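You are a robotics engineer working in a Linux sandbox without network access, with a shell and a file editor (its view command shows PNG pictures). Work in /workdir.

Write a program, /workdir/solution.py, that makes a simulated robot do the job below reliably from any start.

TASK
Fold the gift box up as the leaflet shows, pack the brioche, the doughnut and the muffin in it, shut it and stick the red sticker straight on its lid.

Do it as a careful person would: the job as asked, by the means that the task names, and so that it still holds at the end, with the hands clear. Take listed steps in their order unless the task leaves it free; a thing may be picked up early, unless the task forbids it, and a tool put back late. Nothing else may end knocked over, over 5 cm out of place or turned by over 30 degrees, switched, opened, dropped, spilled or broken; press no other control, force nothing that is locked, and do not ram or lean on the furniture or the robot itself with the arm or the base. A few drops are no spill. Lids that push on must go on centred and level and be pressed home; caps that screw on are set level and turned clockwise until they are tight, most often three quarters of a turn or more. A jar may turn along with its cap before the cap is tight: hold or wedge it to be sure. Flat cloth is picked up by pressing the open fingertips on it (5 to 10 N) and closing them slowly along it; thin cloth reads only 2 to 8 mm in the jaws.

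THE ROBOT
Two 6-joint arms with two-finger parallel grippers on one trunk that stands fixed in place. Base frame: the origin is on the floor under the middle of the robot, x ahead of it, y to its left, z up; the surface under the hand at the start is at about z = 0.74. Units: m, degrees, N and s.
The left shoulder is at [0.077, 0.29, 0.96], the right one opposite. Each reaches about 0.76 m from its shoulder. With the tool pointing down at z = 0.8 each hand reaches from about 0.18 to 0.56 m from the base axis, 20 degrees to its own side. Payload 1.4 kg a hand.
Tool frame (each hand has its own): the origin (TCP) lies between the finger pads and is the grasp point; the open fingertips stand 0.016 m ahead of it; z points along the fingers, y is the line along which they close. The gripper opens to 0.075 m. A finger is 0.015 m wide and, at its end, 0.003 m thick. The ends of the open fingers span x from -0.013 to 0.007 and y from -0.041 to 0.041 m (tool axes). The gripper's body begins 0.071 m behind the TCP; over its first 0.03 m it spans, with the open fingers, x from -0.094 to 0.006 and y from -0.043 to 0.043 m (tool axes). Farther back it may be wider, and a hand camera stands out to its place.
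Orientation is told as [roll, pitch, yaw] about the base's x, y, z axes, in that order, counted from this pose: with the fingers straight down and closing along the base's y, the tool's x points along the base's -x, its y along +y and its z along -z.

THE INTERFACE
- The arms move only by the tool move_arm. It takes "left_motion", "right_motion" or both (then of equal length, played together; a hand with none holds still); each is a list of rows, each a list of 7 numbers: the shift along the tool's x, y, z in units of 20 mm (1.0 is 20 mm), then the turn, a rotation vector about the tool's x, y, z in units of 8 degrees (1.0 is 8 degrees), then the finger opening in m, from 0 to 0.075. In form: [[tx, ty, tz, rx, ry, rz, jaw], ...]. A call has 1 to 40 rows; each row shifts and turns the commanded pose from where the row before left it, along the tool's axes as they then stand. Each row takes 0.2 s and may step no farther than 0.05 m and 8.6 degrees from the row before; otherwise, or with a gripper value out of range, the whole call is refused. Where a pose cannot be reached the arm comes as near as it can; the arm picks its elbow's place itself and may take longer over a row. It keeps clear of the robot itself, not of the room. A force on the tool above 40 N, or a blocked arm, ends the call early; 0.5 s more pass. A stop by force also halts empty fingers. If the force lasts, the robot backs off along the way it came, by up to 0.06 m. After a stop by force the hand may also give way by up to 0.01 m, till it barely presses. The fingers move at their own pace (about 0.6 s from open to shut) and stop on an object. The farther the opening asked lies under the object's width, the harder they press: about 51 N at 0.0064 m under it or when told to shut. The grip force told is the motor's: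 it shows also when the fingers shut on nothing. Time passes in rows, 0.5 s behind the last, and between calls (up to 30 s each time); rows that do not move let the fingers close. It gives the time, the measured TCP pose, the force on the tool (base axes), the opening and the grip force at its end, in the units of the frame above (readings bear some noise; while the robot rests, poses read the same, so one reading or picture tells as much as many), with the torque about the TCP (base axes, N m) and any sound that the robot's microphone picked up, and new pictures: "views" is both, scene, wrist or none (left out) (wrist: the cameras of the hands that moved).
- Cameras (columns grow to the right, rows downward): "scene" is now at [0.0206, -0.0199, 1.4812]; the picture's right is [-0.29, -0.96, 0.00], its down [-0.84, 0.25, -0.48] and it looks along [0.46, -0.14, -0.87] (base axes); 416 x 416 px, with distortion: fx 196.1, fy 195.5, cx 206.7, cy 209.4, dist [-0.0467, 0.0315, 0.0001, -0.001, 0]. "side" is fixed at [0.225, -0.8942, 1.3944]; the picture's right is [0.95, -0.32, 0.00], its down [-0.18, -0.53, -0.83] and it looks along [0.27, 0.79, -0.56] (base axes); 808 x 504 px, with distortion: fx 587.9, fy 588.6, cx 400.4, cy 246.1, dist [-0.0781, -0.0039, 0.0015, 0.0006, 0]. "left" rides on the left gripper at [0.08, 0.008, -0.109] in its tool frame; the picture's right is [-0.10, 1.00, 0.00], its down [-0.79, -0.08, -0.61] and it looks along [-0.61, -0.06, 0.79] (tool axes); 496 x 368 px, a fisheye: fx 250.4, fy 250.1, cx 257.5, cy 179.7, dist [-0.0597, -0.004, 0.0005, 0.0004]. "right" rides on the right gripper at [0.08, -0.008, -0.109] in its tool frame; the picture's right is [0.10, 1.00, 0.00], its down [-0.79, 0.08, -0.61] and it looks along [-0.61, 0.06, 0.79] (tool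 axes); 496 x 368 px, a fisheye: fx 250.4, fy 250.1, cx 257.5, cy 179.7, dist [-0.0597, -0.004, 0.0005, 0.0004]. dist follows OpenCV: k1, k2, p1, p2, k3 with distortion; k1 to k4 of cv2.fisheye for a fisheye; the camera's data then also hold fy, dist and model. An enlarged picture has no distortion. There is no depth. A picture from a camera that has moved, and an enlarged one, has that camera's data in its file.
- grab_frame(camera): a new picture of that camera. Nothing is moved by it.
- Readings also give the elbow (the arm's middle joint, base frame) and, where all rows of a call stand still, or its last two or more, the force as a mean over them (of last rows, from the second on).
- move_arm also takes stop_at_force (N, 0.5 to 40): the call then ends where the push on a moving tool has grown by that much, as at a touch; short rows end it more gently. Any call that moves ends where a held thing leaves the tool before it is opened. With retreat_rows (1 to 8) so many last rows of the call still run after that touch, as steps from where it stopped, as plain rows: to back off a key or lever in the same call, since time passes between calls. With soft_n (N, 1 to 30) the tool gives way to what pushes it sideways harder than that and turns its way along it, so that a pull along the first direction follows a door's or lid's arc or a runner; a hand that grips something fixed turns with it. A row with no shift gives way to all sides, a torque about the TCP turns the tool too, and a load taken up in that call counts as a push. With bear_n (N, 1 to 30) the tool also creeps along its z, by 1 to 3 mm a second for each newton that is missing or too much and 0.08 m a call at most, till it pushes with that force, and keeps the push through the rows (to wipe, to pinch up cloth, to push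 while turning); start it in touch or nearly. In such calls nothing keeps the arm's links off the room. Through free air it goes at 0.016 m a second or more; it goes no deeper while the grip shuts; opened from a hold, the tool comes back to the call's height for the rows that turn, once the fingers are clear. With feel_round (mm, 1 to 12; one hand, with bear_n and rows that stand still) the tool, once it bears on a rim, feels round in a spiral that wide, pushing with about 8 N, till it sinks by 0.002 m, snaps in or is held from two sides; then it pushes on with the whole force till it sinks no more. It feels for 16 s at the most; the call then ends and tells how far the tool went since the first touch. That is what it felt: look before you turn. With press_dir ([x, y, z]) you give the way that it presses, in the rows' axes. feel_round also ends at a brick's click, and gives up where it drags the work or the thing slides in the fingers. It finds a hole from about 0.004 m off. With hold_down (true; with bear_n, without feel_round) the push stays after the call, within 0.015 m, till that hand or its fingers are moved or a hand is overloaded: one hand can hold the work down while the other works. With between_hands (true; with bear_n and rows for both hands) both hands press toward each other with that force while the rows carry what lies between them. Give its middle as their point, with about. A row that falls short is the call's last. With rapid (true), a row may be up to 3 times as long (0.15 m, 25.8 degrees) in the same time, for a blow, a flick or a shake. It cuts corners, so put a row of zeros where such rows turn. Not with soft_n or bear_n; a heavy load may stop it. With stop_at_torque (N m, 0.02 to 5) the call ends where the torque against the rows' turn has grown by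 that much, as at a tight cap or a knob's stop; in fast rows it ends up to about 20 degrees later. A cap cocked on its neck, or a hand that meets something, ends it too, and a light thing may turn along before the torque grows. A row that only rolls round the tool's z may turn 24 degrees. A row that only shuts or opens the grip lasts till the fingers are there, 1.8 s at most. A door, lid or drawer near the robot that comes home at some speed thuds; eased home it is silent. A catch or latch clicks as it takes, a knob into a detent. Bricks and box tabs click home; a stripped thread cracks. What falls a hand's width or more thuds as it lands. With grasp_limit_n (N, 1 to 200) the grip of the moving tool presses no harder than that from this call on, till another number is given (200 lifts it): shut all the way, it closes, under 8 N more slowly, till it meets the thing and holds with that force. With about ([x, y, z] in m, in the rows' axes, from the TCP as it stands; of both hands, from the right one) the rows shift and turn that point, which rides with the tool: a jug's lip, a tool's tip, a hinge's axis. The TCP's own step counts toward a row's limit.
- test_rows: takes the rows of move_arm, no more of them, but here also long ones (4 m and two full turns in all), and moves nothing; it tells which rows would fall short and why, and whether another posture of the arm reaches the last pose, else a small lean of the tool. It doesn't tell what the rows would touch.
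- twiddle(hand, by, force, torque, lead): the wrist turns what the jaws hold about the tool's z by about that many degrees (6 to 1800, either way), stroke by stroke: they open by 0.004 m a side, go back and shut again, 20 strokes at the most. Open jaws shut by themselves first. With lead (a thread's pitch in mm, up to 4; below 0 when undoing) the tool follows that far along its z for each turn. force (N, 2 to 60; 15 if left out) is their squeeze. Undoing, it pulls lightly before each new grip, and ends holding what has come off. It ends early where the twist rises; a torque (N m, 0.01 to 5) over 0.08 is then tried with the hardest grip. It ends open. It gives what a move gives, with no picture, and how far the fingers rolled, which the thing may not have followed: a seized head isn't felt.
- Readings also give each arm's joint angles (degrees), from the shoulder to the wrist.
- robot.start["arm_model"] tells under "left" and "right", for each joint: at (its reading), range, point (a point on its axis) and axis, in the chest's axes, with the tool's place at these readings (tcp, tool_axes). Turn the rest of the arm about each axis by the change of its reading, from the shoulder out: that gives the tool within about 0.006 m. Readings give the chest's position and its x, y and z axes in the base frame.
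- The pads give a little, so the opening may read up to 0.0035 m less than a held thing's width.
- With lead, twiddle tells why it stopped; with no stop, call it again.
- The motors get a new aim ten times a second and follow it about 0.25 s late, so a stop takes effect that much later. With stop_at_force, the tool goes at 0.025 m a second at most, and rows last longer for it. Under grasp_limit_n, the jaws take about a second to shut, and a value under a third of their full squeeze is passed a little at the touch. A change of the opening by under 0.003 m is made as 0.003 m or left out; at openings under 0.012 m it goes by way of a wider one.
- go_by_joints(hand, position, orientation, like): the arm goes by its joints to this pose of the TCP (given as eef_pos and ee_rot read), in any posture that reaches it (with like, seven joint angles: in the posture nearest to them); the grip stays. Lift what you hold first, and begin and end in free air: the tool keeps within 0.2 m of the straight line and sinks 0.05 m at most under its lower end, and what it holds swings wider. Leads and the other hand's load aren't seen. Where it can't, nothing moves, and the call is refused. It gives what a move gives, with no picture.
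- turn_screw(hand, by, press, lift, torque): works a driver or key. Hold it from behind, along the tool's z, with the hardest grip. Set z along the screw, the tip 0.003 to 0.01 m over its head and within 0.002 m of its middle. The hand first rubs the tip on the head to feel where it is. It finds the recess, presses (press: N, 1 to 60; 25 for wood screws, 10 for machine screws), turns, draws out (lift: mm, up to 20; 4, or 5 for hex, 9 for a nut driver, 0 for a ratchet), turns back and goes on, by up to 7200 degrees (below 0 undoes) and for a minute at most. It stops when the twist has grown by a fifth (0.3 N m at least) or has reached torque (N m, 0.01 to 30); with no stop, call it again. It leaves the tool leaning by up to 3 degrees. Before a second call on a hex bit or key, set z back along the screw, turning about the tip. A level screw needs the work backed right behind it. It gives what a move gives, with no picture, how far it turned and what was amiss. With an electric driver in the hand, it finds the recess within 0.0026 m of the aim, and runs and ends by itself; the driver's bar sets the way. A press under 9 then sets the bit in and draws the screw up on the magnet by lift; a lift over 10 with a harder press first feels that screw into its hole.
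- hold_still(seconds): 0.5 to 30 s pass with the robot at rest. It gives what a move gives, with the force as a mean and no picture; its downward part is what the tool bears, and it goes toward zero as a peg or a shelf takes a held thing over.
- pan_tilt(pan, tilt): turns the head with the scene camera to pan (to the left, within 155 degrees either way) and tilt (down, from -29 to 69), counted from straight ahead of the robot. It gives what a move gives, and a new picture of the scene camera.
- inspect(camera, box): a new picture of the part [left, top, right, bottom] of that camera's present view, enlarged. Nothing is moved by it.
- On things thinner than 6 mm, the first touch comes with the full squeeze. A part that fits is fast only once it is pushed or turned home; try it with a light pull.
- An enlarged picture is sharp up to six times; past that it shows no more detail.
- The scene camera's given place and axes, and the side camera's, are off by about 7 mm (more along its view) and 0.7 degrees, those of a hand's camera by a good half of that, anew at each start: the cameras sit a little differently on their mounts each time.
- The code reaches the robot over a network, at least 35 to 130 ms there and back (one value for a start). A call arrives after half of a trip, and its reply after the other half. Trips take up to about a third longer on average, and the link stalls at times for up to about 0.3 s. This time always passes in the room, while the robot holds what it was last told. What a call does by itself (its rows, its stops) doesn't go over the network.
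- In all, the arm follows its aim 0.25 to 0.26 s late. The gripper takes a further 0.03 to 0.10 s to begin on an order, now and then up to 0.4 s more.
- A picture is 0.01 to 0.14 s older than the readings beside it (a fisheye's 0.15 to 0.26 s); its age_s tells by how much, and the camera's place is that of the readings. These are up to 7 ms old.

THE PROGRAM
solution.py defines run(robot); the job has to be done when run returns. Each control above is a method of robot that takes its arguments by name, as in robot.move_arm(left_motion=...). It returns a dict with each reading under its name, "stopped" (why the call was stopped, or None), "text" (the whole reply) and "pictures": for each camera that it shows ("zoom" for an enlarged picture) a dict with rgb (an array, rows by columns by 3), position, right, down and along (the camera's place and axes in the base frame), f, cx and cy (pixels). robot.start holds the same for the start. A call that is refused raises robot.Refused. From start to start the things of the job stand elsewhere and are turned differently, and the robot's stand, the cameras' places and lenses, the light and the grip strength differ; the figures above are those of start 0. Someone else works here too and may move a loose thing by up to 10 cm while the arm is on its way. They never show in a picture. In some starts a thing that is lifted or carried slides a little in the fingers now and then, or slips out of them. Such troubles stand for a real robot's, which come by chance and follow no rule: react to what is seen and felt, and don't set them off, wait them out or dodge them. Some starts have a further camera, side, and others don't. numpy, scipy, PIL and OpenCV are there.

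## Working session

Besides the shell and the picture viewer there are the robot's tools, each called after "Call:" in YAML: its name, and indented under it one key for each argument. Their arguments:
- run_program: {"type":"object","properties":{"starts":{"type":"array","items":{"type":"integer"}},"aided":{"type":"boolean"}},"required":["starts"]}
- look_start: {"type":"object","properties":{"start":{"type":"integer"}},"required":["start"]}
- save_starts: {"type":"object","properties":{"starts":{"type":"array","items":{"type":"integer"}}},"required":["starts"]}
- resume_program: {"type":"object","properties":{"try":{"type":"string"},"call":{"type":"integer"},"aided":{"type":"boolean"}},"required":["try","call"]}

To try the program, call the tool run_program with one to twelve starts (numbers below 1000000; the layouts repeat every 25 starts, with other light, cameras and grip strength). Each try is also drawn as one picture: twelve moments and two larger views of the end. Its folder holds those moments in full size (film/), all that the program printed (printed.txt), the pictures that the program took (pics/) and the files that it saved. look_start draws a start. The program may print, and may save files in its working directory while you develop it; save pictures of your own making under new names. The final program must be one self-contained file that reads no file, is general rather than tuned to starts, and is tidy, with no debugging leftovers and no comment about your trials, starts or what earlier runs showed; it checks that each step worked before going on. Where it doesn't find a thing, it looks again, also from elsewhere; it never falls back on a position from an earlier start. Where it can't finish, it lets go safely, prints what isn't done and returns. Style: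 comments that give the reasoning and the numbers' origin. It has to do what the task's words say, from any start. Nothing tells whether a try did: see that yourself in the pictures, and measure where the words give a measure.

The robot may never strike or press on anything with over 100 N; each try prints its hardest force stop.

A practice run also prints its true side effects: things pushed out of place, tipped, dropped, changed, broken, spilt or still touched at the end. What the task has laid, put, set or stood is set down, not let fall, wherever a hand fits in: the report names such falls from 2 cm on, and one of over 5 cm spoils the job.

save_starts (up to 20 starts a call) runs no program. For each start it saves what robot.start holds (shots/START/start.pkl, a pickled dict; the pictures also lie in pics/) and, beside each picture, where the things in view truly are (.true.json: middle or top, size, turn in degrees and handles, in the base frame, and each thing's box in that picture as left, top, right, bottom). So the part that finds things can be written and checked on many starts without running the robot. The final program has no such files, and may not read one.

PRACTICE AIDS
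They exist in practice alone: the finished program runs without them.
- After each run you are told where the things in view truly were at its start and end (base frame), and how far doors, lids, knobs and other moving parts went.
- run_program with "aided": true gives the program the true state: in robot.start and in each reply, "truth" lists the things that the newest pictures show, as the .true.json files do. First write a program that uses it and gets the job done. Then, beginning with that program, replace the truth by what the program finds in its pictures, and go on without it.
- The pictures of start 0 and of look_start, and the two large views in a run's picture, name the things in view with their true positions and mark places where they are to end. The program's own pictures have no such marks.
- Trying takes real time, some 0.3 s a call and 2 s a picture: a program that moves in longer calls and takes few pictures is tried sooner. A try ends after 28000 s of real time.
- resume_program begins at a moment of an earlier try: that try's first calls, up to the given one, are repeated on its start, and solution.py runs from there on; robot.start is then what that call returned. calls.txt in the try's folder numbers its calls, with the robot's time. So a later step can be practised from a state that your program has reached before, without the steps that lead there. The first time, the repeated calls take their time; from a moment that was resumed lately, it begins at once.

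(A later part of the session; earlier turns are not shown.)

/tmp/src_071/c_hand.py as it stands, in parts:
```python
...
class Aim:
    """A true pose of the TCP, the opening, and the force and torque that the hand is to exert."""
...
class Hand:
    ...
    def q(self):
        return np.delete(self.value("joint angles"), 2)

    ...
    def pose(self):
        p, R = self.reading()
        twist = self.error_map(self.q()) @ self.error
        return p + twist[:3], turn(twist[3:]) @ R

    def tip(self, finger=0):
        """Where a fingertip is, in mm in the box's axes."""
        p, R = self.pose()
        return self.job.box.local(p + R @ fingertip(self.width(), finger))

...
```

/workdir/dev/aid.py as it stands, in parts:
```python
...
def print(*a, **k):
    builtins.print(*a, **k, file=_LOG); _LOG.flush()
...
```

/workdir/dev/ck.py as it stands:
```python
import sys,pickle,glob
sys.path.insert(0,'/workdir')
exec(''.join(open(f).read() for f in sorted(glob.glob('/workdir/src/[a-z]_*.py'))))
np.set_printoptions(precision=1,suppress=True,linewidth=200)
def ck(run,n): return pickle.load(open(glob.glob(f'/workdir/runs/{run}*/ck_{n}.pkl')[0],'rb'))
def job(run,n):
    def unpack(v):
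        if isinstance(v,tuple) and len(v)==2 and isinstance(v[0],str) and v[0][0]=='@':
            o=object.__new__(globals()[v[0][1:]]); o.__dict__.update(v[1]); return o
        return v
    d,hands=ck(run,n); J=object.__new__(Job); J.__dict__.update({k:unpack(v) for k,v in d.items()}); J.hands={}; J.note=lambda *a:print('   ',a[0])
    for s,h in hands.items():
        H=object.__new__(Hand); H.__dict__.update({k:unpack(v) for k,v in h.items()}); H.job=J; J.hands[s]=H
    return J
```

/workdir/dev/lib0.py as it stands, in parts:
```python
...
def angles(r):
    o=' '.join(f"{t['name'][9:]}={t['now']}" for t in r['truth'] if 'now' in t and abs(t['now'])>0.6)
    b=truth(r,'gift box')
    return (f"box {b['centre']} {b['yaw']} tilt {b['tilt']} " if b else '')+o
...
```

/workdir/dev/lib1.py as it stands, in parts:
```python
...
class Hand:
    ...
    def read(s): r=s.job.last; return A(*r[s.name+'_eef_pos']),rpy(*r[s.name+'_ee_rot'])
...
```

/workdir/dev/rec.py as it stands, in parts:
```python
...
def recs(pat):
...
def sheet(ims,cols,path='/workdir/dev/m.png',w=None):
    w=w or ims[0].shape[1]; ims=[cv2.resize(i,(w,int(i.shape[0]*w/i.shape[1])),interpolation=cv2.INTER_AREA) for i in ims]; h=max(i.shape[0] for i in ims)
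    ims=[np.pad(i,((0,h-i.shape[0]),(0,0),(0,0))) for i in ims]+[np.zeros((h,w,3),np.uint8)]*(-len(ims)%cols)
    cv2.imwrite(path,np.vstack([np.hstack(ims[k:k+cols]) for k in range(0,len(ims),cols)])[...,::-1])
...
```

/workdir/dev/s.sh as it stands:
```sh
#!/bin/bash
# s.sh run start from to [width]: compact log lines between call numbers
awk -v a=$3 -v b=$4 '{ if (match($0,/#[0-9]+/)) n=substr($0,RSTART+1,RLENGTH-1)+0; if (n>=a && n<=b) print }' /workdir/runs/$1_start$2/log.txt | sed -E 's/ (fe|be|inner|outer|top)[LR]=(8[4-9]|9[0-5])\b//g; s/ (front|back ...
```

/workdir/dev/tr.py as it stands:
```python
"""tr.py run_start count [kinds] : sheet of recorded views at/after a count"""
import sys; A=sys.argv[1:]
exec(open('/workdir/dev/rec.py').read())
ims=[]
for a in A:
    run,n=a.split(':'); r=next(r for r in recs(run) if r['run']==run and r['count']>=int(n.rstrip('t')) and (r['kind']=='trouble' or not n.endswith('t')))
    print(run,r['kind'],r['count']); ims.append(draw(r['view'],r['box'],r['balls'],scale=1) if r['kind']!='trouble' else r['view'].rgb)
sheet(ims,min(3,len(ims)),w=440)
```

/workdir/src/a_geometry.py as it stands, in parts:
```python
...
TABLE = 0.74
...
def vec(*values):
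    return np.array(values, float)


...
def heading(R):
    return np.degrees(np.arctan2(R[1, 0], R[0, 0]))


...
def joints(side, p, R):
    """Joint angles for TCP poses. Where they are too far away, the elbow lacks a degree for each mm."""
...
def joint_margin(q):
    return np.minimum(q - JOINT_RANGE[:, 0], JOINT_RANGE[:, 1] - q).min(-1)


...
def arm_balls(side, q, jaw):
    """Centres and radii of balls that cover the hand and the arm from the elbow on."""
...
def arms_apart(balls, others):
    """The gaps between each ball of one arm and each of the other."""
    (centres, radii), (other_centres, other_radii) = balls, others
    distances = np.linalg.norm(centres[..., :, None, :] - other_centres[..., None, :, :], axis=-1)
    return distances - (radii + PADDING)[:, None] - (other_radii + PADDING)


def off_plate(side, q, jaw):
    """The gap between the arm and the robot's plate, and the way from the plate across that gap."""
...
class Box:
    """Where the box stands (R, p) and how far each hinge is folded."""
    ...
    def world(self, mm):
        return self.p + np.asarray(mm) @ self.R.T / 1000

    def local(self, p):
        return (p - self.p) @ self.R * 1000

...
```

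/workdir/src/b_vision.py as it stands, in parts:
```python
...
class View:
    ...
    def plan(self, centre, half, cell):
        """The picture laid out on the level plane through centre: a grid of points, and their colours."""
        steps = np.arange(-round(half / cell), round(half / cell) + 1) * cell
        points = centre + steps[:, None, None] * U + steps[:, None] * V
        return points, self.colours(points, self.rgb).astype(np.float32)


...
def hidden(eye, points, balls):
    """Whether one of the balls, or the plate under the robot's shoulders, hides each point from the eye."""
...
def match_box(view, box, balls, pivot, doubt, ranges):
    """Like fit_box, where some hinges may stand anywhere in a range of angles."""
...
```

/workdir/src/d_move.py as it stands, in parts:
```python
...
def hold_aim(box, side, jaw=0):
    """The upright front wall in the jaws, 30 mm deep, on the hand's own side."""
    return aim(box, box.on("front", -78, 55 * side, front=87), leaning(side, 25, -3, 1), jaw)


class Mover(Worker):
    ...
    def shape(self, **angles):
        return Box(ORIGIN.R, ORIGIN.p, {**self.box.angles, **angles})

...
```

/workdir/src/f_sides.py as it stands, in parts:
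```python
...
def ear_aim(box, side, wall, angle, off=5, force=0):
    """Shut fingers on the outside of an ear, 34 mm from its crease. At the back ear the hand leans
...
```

```bash
cd /workdir && head -8 runs/072_start4/log.txt | cut -c1-120; ls runs/072_start4/film; sed -n '246,262p' runs/072_start4/calls.txt | tr '\n' ';'; echo; for d in runs/069_start* runs/072_start*; do grep -h -E ' front_ear_(left|right) err' $d/log.txt | sed -E "s/.* front_ear_(.)[a-z]* err/\1/; s/ w=[0-9.]+//; s/ box.*t[0-9]+//; s/ (be|inner|outer|top|wing)[LR]=[-0-9]+//g; s/back=[0-9]+//; s/front=/f/" | tr '\n' '|' | sed "s/^/${d#runs/} /"; echo; done | tr -s ' '; python3 dev/tr.py 072_start4:247 072_start4:258 072_start4:264
```

```text
== #0 0s real 0s STEP 0 find the things try 0
   edge 0.203(0.20) left 0.295(0.30) sticker off[-6 -11 1] -0
#15 16s mount left [ 2.  -2.2 -1.9] [-0.2  0.   0.4]  
#20 22s mount right [ 0.6  5.9 -1.9] [ 0.2  0.  -0.4]  
#21   look right share 0.86 d [-3 -26 -4] [-2 4 -5] sd [0.8 0.7 1.4] 
== #21 22s real 26s STEP 1 raise the front wall try 0
#22   survey share 0.94 sd [0.4 0.2 1.4] moved [0 0 0] off[-3 -11] -0.8 front=-0(0)
#22 22s station [ 366. -100.] 15 cost 4.5 free 0.2  
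00_0s.png
01_22s.png
02_60s.png
03_86s.png
04_115s.png
05_170s.png
06_211s.png
07_303s.png
08_382s.png
09_476s.png
10_656s.png
11_698s.png
246 404.6 s move_arm;247 404.6 s inspect;248 408.0 s move_arm;249 408.1 s grab_frame;250 409.2 s move_arm;251 410.0 s move_arm;252 410.7 s move_arm;253 414.1 s move_arm;254 414.9 s move_arm;255 415.7 s move_arm;256 416.5 s move_arm;257 421.0 s hold_still;258 422.8 s move_arm;259 423.8 s move_arm;260 427.2 s move_arm;261 427.3 s inspect;262 432.2 s move_arm;
069_start0 l[-1 0 -1] F[0 -1 1] f89 feL=154|l[0 -1 -2] F[1 1 0] f89 feL=152|r[-1 0 -2] F[2 1 0] f88 feL=89 feR=154|
069_start10 l[-1 -1 0] F[1 0 0] f86 feL=152|r[0 1 0] F[-1 -1 0] f88 feL=89 feR=151|r[0 0 -1] F[1 -1 1] f88 feL=89 feR=151|
069_start14 r[0 1 -1] F[0 0 0] f87 feR=153|r[-2 0 0] F[0 0 0] f87 feR=154|l[1 -1 0] F[-1 -1 0] f88 feL=154 feR=89|l[0 -1 -1] F[1 0 0] f88 feL=154 feR=89|
069_start16 r[-2 1 0] F[0 -1 -1] f88 feR=153|r[-3 1 -1] F[1 0 0] f88 feR=152|l[0 0 -1] F[1 0 0] f88 feL=155 feR=89|
069_start21 r[-1 0 -1] F[1 0 -1] f88 feR=154|l[1 1 -1] F[1 0 -1] f89 feL=151 feR=89|

069_start4 l[-1 0 0] F[0 1 1] f86 feL=150|l[1 0 0] F[-1 0 0] f86 feL=147|r[-1 0 -3] F[0 0 0] f89 feL=89 feR=153|r[1 1 -1] F[1 0 0] f89 feL=89 feR=151|
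069_start9 l[1 -1 -1] F[1 2 0] f92 feL=150|

072_start14 l[1 -1 1] F[0 1 0] f87 feL=151|r[-2 1 0] F[0 0 0] f89 feL=89 feR=155|r[-2 1 0] F[0 0 0] f89 feL=89 feR=155|r[-6 6 3] F[0 -1 1] f88 feL=89 feR=169|r[-6 6 2] F[1 0 -1] f88 feL=89 feR=171|r[-4 2 0] F[0 -1 0] f88 feL=89 feR=163|
072_start16 r[-1 0 -1] F[0 0 0] f88 feR=153|l[-1 -1 -2] F[1 0 0] f88 feL=155 feR=89|

072_start2 l[-3 -2 -1] F[0 0 0] f86 feL=151|r[-1 0 -1] F[0 -1 0] f88 feL=89 feR=148|r[-1 -1 -2] F[1 1 1] f88 feL=89 feR=150|
072_start20 r[-1 0 -2] F[1 -1 -1] f87 feR=151|l[-2 0 1] F[0 0 0] f88 feL=152 feR=89|l[-1 0 1] F[0 0 0] f88 feL=149 feR=89|

072_start24 l[-2 0 -2] F[1 0 -1] f86 feL=154|r[0 1 -2] F[0 0 0] f87 feL=89 feR=154|
072_start4 l[-17 31 -7] F[-4 11 3] f92 feL=54|l[-10 32 -9] F[-3 12 5] f92 feL=65|
072_start9 l[0 0 0] F[2 3 1] f86 feL=149|l[1 -1 1] F[2 1 1] f86 feL=149|r[-1 0 -3] F[0 0 0] f87 feL=91 feR=156|
072_start4 scene 247
072_start4 scene 261
072_start4 left 265
```

View /workdir/dev/m.png

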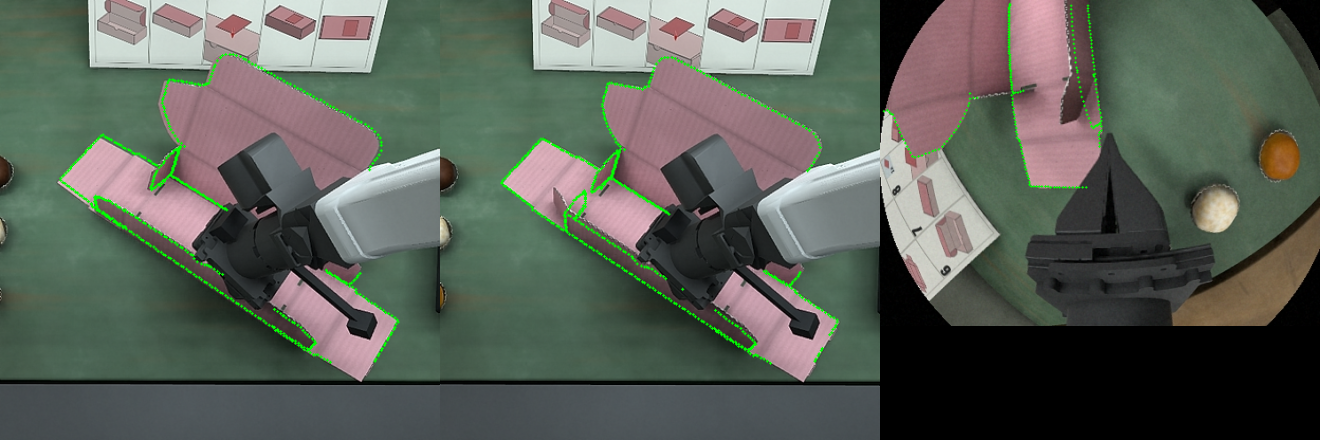

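```bash
cd /workdir && cat > /tmp/q2.py <<'E'
exec(open('/workdir/dev/ck.py').read())
j=job('072_start4',257)
def gap(a,b,sa,Bx):
    A=arm_balls(sa,joints(sa,a.p,a.R),a.jaw); B=arm_balls(-sa,joints(-sa,b.p,b.R),b.jaw)
    g=arms_apart(A,B); h=g[:31,:31]; i=np.unravel_index(g.argmin(),g.shape); k=np.unravel_index(h.argmin(),h.shape); return f"{g.min()*1000:.0f}{tuple(map(int,i))} hands {h.min()*1000:.0f}{tuple(map(int,k))}"
L,R=j.hands[1],j.hands[-1]
print('actual',gap(Aim(*L.pose(),0),Aim(*R.pose(),0),1,j.box), j.box.local(L.pose()[0]), L.tip(), L.q(), R.q())
b=j.box
for a in (0,40,80,120,150): print(a, gap(ear_aim(b,1,'front',a),hold_aim(b,-1),1,b), b.local(ear_aim(b,1,'front',a).p), joint_margin(joints(1,ear_aim(b,1,'front',a).p,ear_aim(b,1,'front',a).R)).round(), (off_plate(1,joints(1,ear_aim(b,1,'front',a).p,ear_aim(b,1,'front',a).R),0)[0]*1000).round())
print(L.error[:6]*57.3, L.error[6:9]*1000, L.error[9:]*57.3)
E
python3 /tmp/q2.py; sed -n '/^def scan_hinge/,/^def search_box/p' src/b_vision.py; cat dev/rec.py | head -30
```

```text
actual 58(30, 12) hands 58(30, 12) [-47.2 124.3  23.8] [-49.3 118.9   8.9] [28.2 61.5 66.8 61.8 74.3 78.8] [ 37.5  13.6 142.7  -1.1  81.2 -18.6]
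0 106(30, 24) hands 106(30, 24) [-61.6 154.4  44.6] 44.0 178.0
40 97(30, 32) hands 100(30, 13) [-38.6 149.7  45.8] 43.0 193.0
80 80(30, 32) hands 82(30, 12) [-22.7 131.2  40.1] 40.0 201.0
120 58(30, 22) hands 58(30, 22) [-21.1 107.8  33.5] 34.0 202.0
150 44(30, 22) hands 44(30, 22) [-30.5  93.5  31.3] 29.0 195.0
[-0.1  0.2 -0.1  0.4  0.2  3.2] [-0.7 -6.8  0.8] [ 0.5 -0.3  0.1]
def scan_hinge(view, box, balls, name, low, high):
    """The box with the angle at which the edges that hang on this hinge match the picture best."""
    axis, at = PANELS[name][1]

    def score(trial):
        edges = Edges(view, trial, balls, 0.008, CARRIED[name])
        here, inside, outside = (np.minimum(edges.strength[:, np.abs(edges.offsets - shift) < 0.003].max(1) / 0.08, 1)
                                 for shift in (0, -0.007, 0.007))
        # An edge counts by what it has over its surroundings, and less near the crease, where it hardly moves.
        lever = np.minimum(np.abs(EDGE_AT[edges.index, axis] - at / 1000) / 0.02, 1)
        return lever @ (here - (inside + outside) / 2 - 0.15) - abs(trial.angles[name] - box.angles[name]) / 15

    return max((box.folded({name: angle}) for angle in np.arange(low, high + 1, 3.0)), key=score)


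def match_box(view, box, balls, pivot, doubt, ranges):
    """Like fit_box, where some hinges may stand anywhere in a range of angles."""
    spreads = {name: 10 if name in ranges else 0.5 if name == "base" else 2 for name in HINGES}
    best = fit_box(view, box, balls, pivot, doubt, spreads)
    # If that fails, the fit starts anew from far out along each main axis of the doubt.
    scale = vec(1, 1, 1, 0.15, 0.15, 0.15)
    values, axes = np.linalg.eigh(doubt * np.outer(scale, scale))
    for start in [np.zeros(6)] + [k * np.sqrt(values[n]) * axes[:, n] / scale for n in (5, 4, 3) for k in (2, -2)]:
        if best[3] < 0.5:
            fit = fit_box(view, box, balls, pivot, doubt, spreads, start, (0.03, 0.02, 0.012, 0.007, 0.004, 0.0025))
            best = max(best, fit, key=lambda fit: fit[3])
    scanned = best[0]
    for name, (low, high) in ranges.items():
        scanned = scan_hinge(view, scanned, balls, name, low, high)
    if any(abs(scanned.angles[name] - best[0].angles[name]) > 4 for name in ranges):
        box = box.folded({name: scanned.angles[name] for name in ranges})
        return fit_box(view, box, balls, pivot, doubt, spreads, best[1])
    return best


def search_box(view, shapes, balls, turns, half):
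exec(open('/workdir/dev/ck.py').read())
def recs(pat):
    for d in sorted(glob.glob(f'/workdir/runs/{pat}*')):
        try: f=open(d+'/recs.pkl','rb')
        except FileNotFoundError: continue
        while True:
            try: r=pickle.load(f)
            except EOFError: break
            r['data']['rgb']=cv2.imdecode(np.frombuffer(r['data']['png'],np.uint8),1)
            v=View(r['data']); v.p,v.R=r['p'],r['R']; r['view']=v; r['run']=d.split('/')[-1]; r['box']=Box(*r['box']); yield r
def draw(view,box,balls,col=(0,255,0),im=None,scale=2):
    im=cv2.resize(view.rgb,None,fx=scale,fy=scale) if im is None else im
    e=Edges(view,box,balls,0.002)
    for p in (view.project(e.points)+.5)*scale-.5: cv2.circle(im,(int(p[0]),int(p[1])),1,col,-1)
    return im
def sheet(ims,cols,path='/workdir/dev/m.png',w=None):
    w=w or ims[0].shape[1]; ims=[cv2.resize(i,(w,int(i.shape[0]*w/i.shape[1])),interpolation=cv2.INTER_AREA) for i in ims]; h=max(i.shape[0] for i in ims)
    ims=[np.pad(i,((0,h-i.shape[0]),(0,0),(0,0))) for i in ims]+[np.zeros((h,w,3),np.uint8)]*(-len(ims)%cols)
    cv2.imwrite(path,np.vstack([np.hstack(ims[k:k+cols]) for k in range(0,len(ims),cols)])[...,::-1])
def tb(r):
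    t=r['tbox']; R,b=rot(W,t['yaw']+90),t['tilt'] if t['tilt']>8 else 0
    return Box(R,vec(*t['centre'][:2],TABLE)-R[:,0]*.052*(1-cos(b)),{**r['true'],'base':-b,'back':r['true'].get('back',0)-b})
```

```bash
cd /workdir && cat > /tmp/q3.py <<'E'
exec(open('/workdir/dev/rec.py').read())
import collections
res=collections.defaultdict(list)
for pat in ('069','072'):
  for r in recs(pat):
    if r['kind'] not in('left','right'): continue
    s='_'+r['kind']; T=r['true']
    if T.get('outer'+s,0)>20 or T.get('back_ear'+s,0)<60 or T.get('front',0)<70: continue
    u,v,z=r['box'].local(r['tcp'])
    where='ear' if abs(v)<200 and u<-40 and abs(v)>120 else 'flap' if abs(v)>220 else None
    if not where: continue
    for n in ('front_ear'+s,'back_ear'+s):
        b=Box(r['box'].R,r['box'].p,{**r['box'].angles,n:86})
        box,_,_,share=match_box(r['view'],b,r['balls'],r['tcp'],np.diag([.006]*3+[.02]*3)**2,{n:(0,110)})
        res[where,n[:4]].append(f"{box.angles[n]:.0f}/{T[n]:.0f}")
for k,v in res.items(): print(k,' '.join(v))
E
OMP_NUM_THREADS=1 timeout 550 python3 /tmp/q3.py
```

```text
('ear', 'fron') -1/-0 89/89 -1/-0 -1/0 -0/-0 87/86 -0/-0 88/88 -1/0 92/88 -1/-0 87/88 -1/0 -0/-0 -1/-0 -1/-1 85/86 81/-1 85/88 85/-0 -1/-1 -1/-1 88/89 96/91 100/101 101/103 -1/0 -1/-0 -1/0 -1/-1 85/85 -1/-0 -1/0 -2/88 -1/-1 -1/0 -1/-0 31/30 83/0 84/88 -1/-1
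('ear', 'back') 91/88 96/88 86/89 78/85 89/86 74/86 91/85 86/85 90/90 72/90 91/85 93/85 86/89 93/86 86/88 93/86 94/86 3/92 4/92 93/85 93/85 74/87 73/87 97/87 86/87 77/87 93/86 75/90 85/86 86/95 86/95 93/85 73/90 86/90 96/85 95/87 95/85 97/84 92/86 86/86 86/91
('flap', 'fron') -7/90 88/89 90/87 90/91 92/90 89/90 92/90 88/89 89/88 87/86 94/89 91/90 93/102 91/87 92/91 90/88 90/89 89/88 86/88 -7/86 90/91 93/88 87/88 34/36 89/56 87/56 96/89 90/89
('flap', 'back') 85/88 87/89 40/85 82/86 43/85 86/90 44/85 87/89 84/86 86/88 43/86 89/92 86/85 42/85 40/87 43/86 86/90 88/86 90/95 43/85 87/90 88/85 44/87 43/84 46/84 45/84 82/86 50/91
```

```bash
cd /workdir && dev/s.sh 072 14 284 312 170 | cut -c1-170; cat > /tmp/q4.py <<'E'
exec(open('/workdir/dev/ck.py').read())
import os
n=[int(f[3:-4]) for f in os.listdir('runs/072_start14') if f.startswith('ck_')]; n=min(k for k in n if k>=305)
j=job('072_start14',n); R=j.hands[-1]; q=joints(-1,*R.pose()); c,r=arm_balls(-1,q,R.jaw); print(n,q, j.box.p*1000, heading(j.box.R))
print(np.c_[c[31:]*1000,(cKDTree(j.fixed).query(c)[0]-r)[31:]*1000].round())
f=j.fixed[(j.fixed[:,1]<-.45)&(j.fixed[:,2]<.745)]
for x in np.arange(.25,.6,.04): m=f[abs(f[:,0]-x)<.02]; print(round(x,2), m[:,1].max().round(3) if len(m) else None,end='; ')
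print([ (k,v.get('centre'),v.get('size'),v.get('top_z')) for k,v in j.things.items() if 'packet' in k])
E
python3 /tmp/q4.py
```

```text
294 front_ear_right err[-2 1 0] w=0.0 F[0 0 0] box[-1 -1 4] -0 t3 back=88 feR=155
#298 survey share 0.74 sd [0.6 0.5 2.7] moved [0 0 1] off[-4 8] 0.1(88) feR=-6(91)
298 station [ 369. -158.9] 8 cost 3.5 free 3.5 
#301 !! ['the right forearm leant on something, up to 20 N']
301 HEAL [ 23.7 -21. 34.2] [-4.1 2.9 6.5] 
#302 !! ['the right forearm leant on something, up to 22 N']
#303 look right share 0.87 d [3 -5 12] [-1 1 1] sd [0.8 0.8 0.9] 
#304 !! ['the right forearm leant on something, up to 22 N']
#305 !! ['the right forearm leant on something, up to 22 N']
#306 !! ['the right forearm leant on something, up to 23 N']
#307 !! ['the right forearm leant on something, up to 23 N']
#308 !! ['the right forearm leant on something, up to 23 N']
#309 !! ['the right forearm leant on something, up to 23 N']
#310 !! ['the right forearm leant on something, up to 32 N', 'hardest press of base, trunk or arm so far: 32 N', 'stopped in row 2 (right hand): the arm was blocked (fore
Trying to build the side walls: an arm stopped: stopped in row 2 (right hand): the arm was blocked (forearm on something outside); the commanded pose is now the measured 
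 at send:1062 < move:1030 < move:814 < lift_flap:1823 < roll_side:1836 < build_side:1905 < build_sides:1922 back=88
310 [-40.8  50.1  82.8  53.4  37.9 -47.2] [ 368.6 -159.2  740. ] 8.287900618887111
[[ 413. -605.  929.   58.]
 [ 439. -627.  926.   58.]
 [ 392. -587.  970.   58.]
 [ 395. -589. 1007.   89.]
 [ 362. -561. 1031.  102.]
 [ 328. -532. 1056.  130.]
 [ 295. -503. 1080.  165.]
 [ 262. -474. 1105.  202.]
 [ 228. -445. 1129.  243.]]
0.25 None; 0.29 -0.6; 0.33 -0.6; 0.37 None; 0.41 -0.924; 0.45 -0.87; 0.49 -0.528; 0.53 -0.546; 0.57 -0.528; [('cocoa bun packet', [0.405, -0.59, 0.819], [0.114, 0.042, 0.158], None), ('sugared bun packet', [0.495, -0.59, 0.819], [0.114, 0.042, 0.158], None), ('golden bun packet', [0.585, -0.59, 0.819], [0.114, 0.042, 0.158], None)]
```

```bash
cd /workdir && cat > /tmp/q5.py <<'E'
exec(open('/workdir/dev/rec.py').read())
ims=[]
for pat in ('072_start14','072_start16','072_start9'):
    rs=[]
    for r in recs(pat):
        if r['kind']=='map': rs.append(r)
        if len(rs)==2: break
    for r in rs:
        v=r['view']; pts,rgb=v.plan(vec(.45,-.6,TABLE),.36,.002); im=rgb.astype(np.uint8).copy()
        f=r['fixed']; f=f[f[:,2]<.745]; d=cKDTree(f[:,:2]).query(pts[...,:2])[0]; im[d<.003]=(255,0,255)
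        st=Box(*r['sticker']); c,rad=r['mballs']
        h=hidden(v.p,pts[::3,::3],(np.vstack([c,st.world((45,0,-35))]),np.r_[rad+.015,.105])); e=cv2.Canny(cv2.resize(h.astype(np.uint8)*255,im.shape[1::-1]),50,100)>0; im[e]=(0,255,255)
        ims.append(im)
sheet([ims[i] for i in (0,2,4,1,3,5)],3,w=360)
E
python3 /tmp/q5.py
```

```text
(no output)
```

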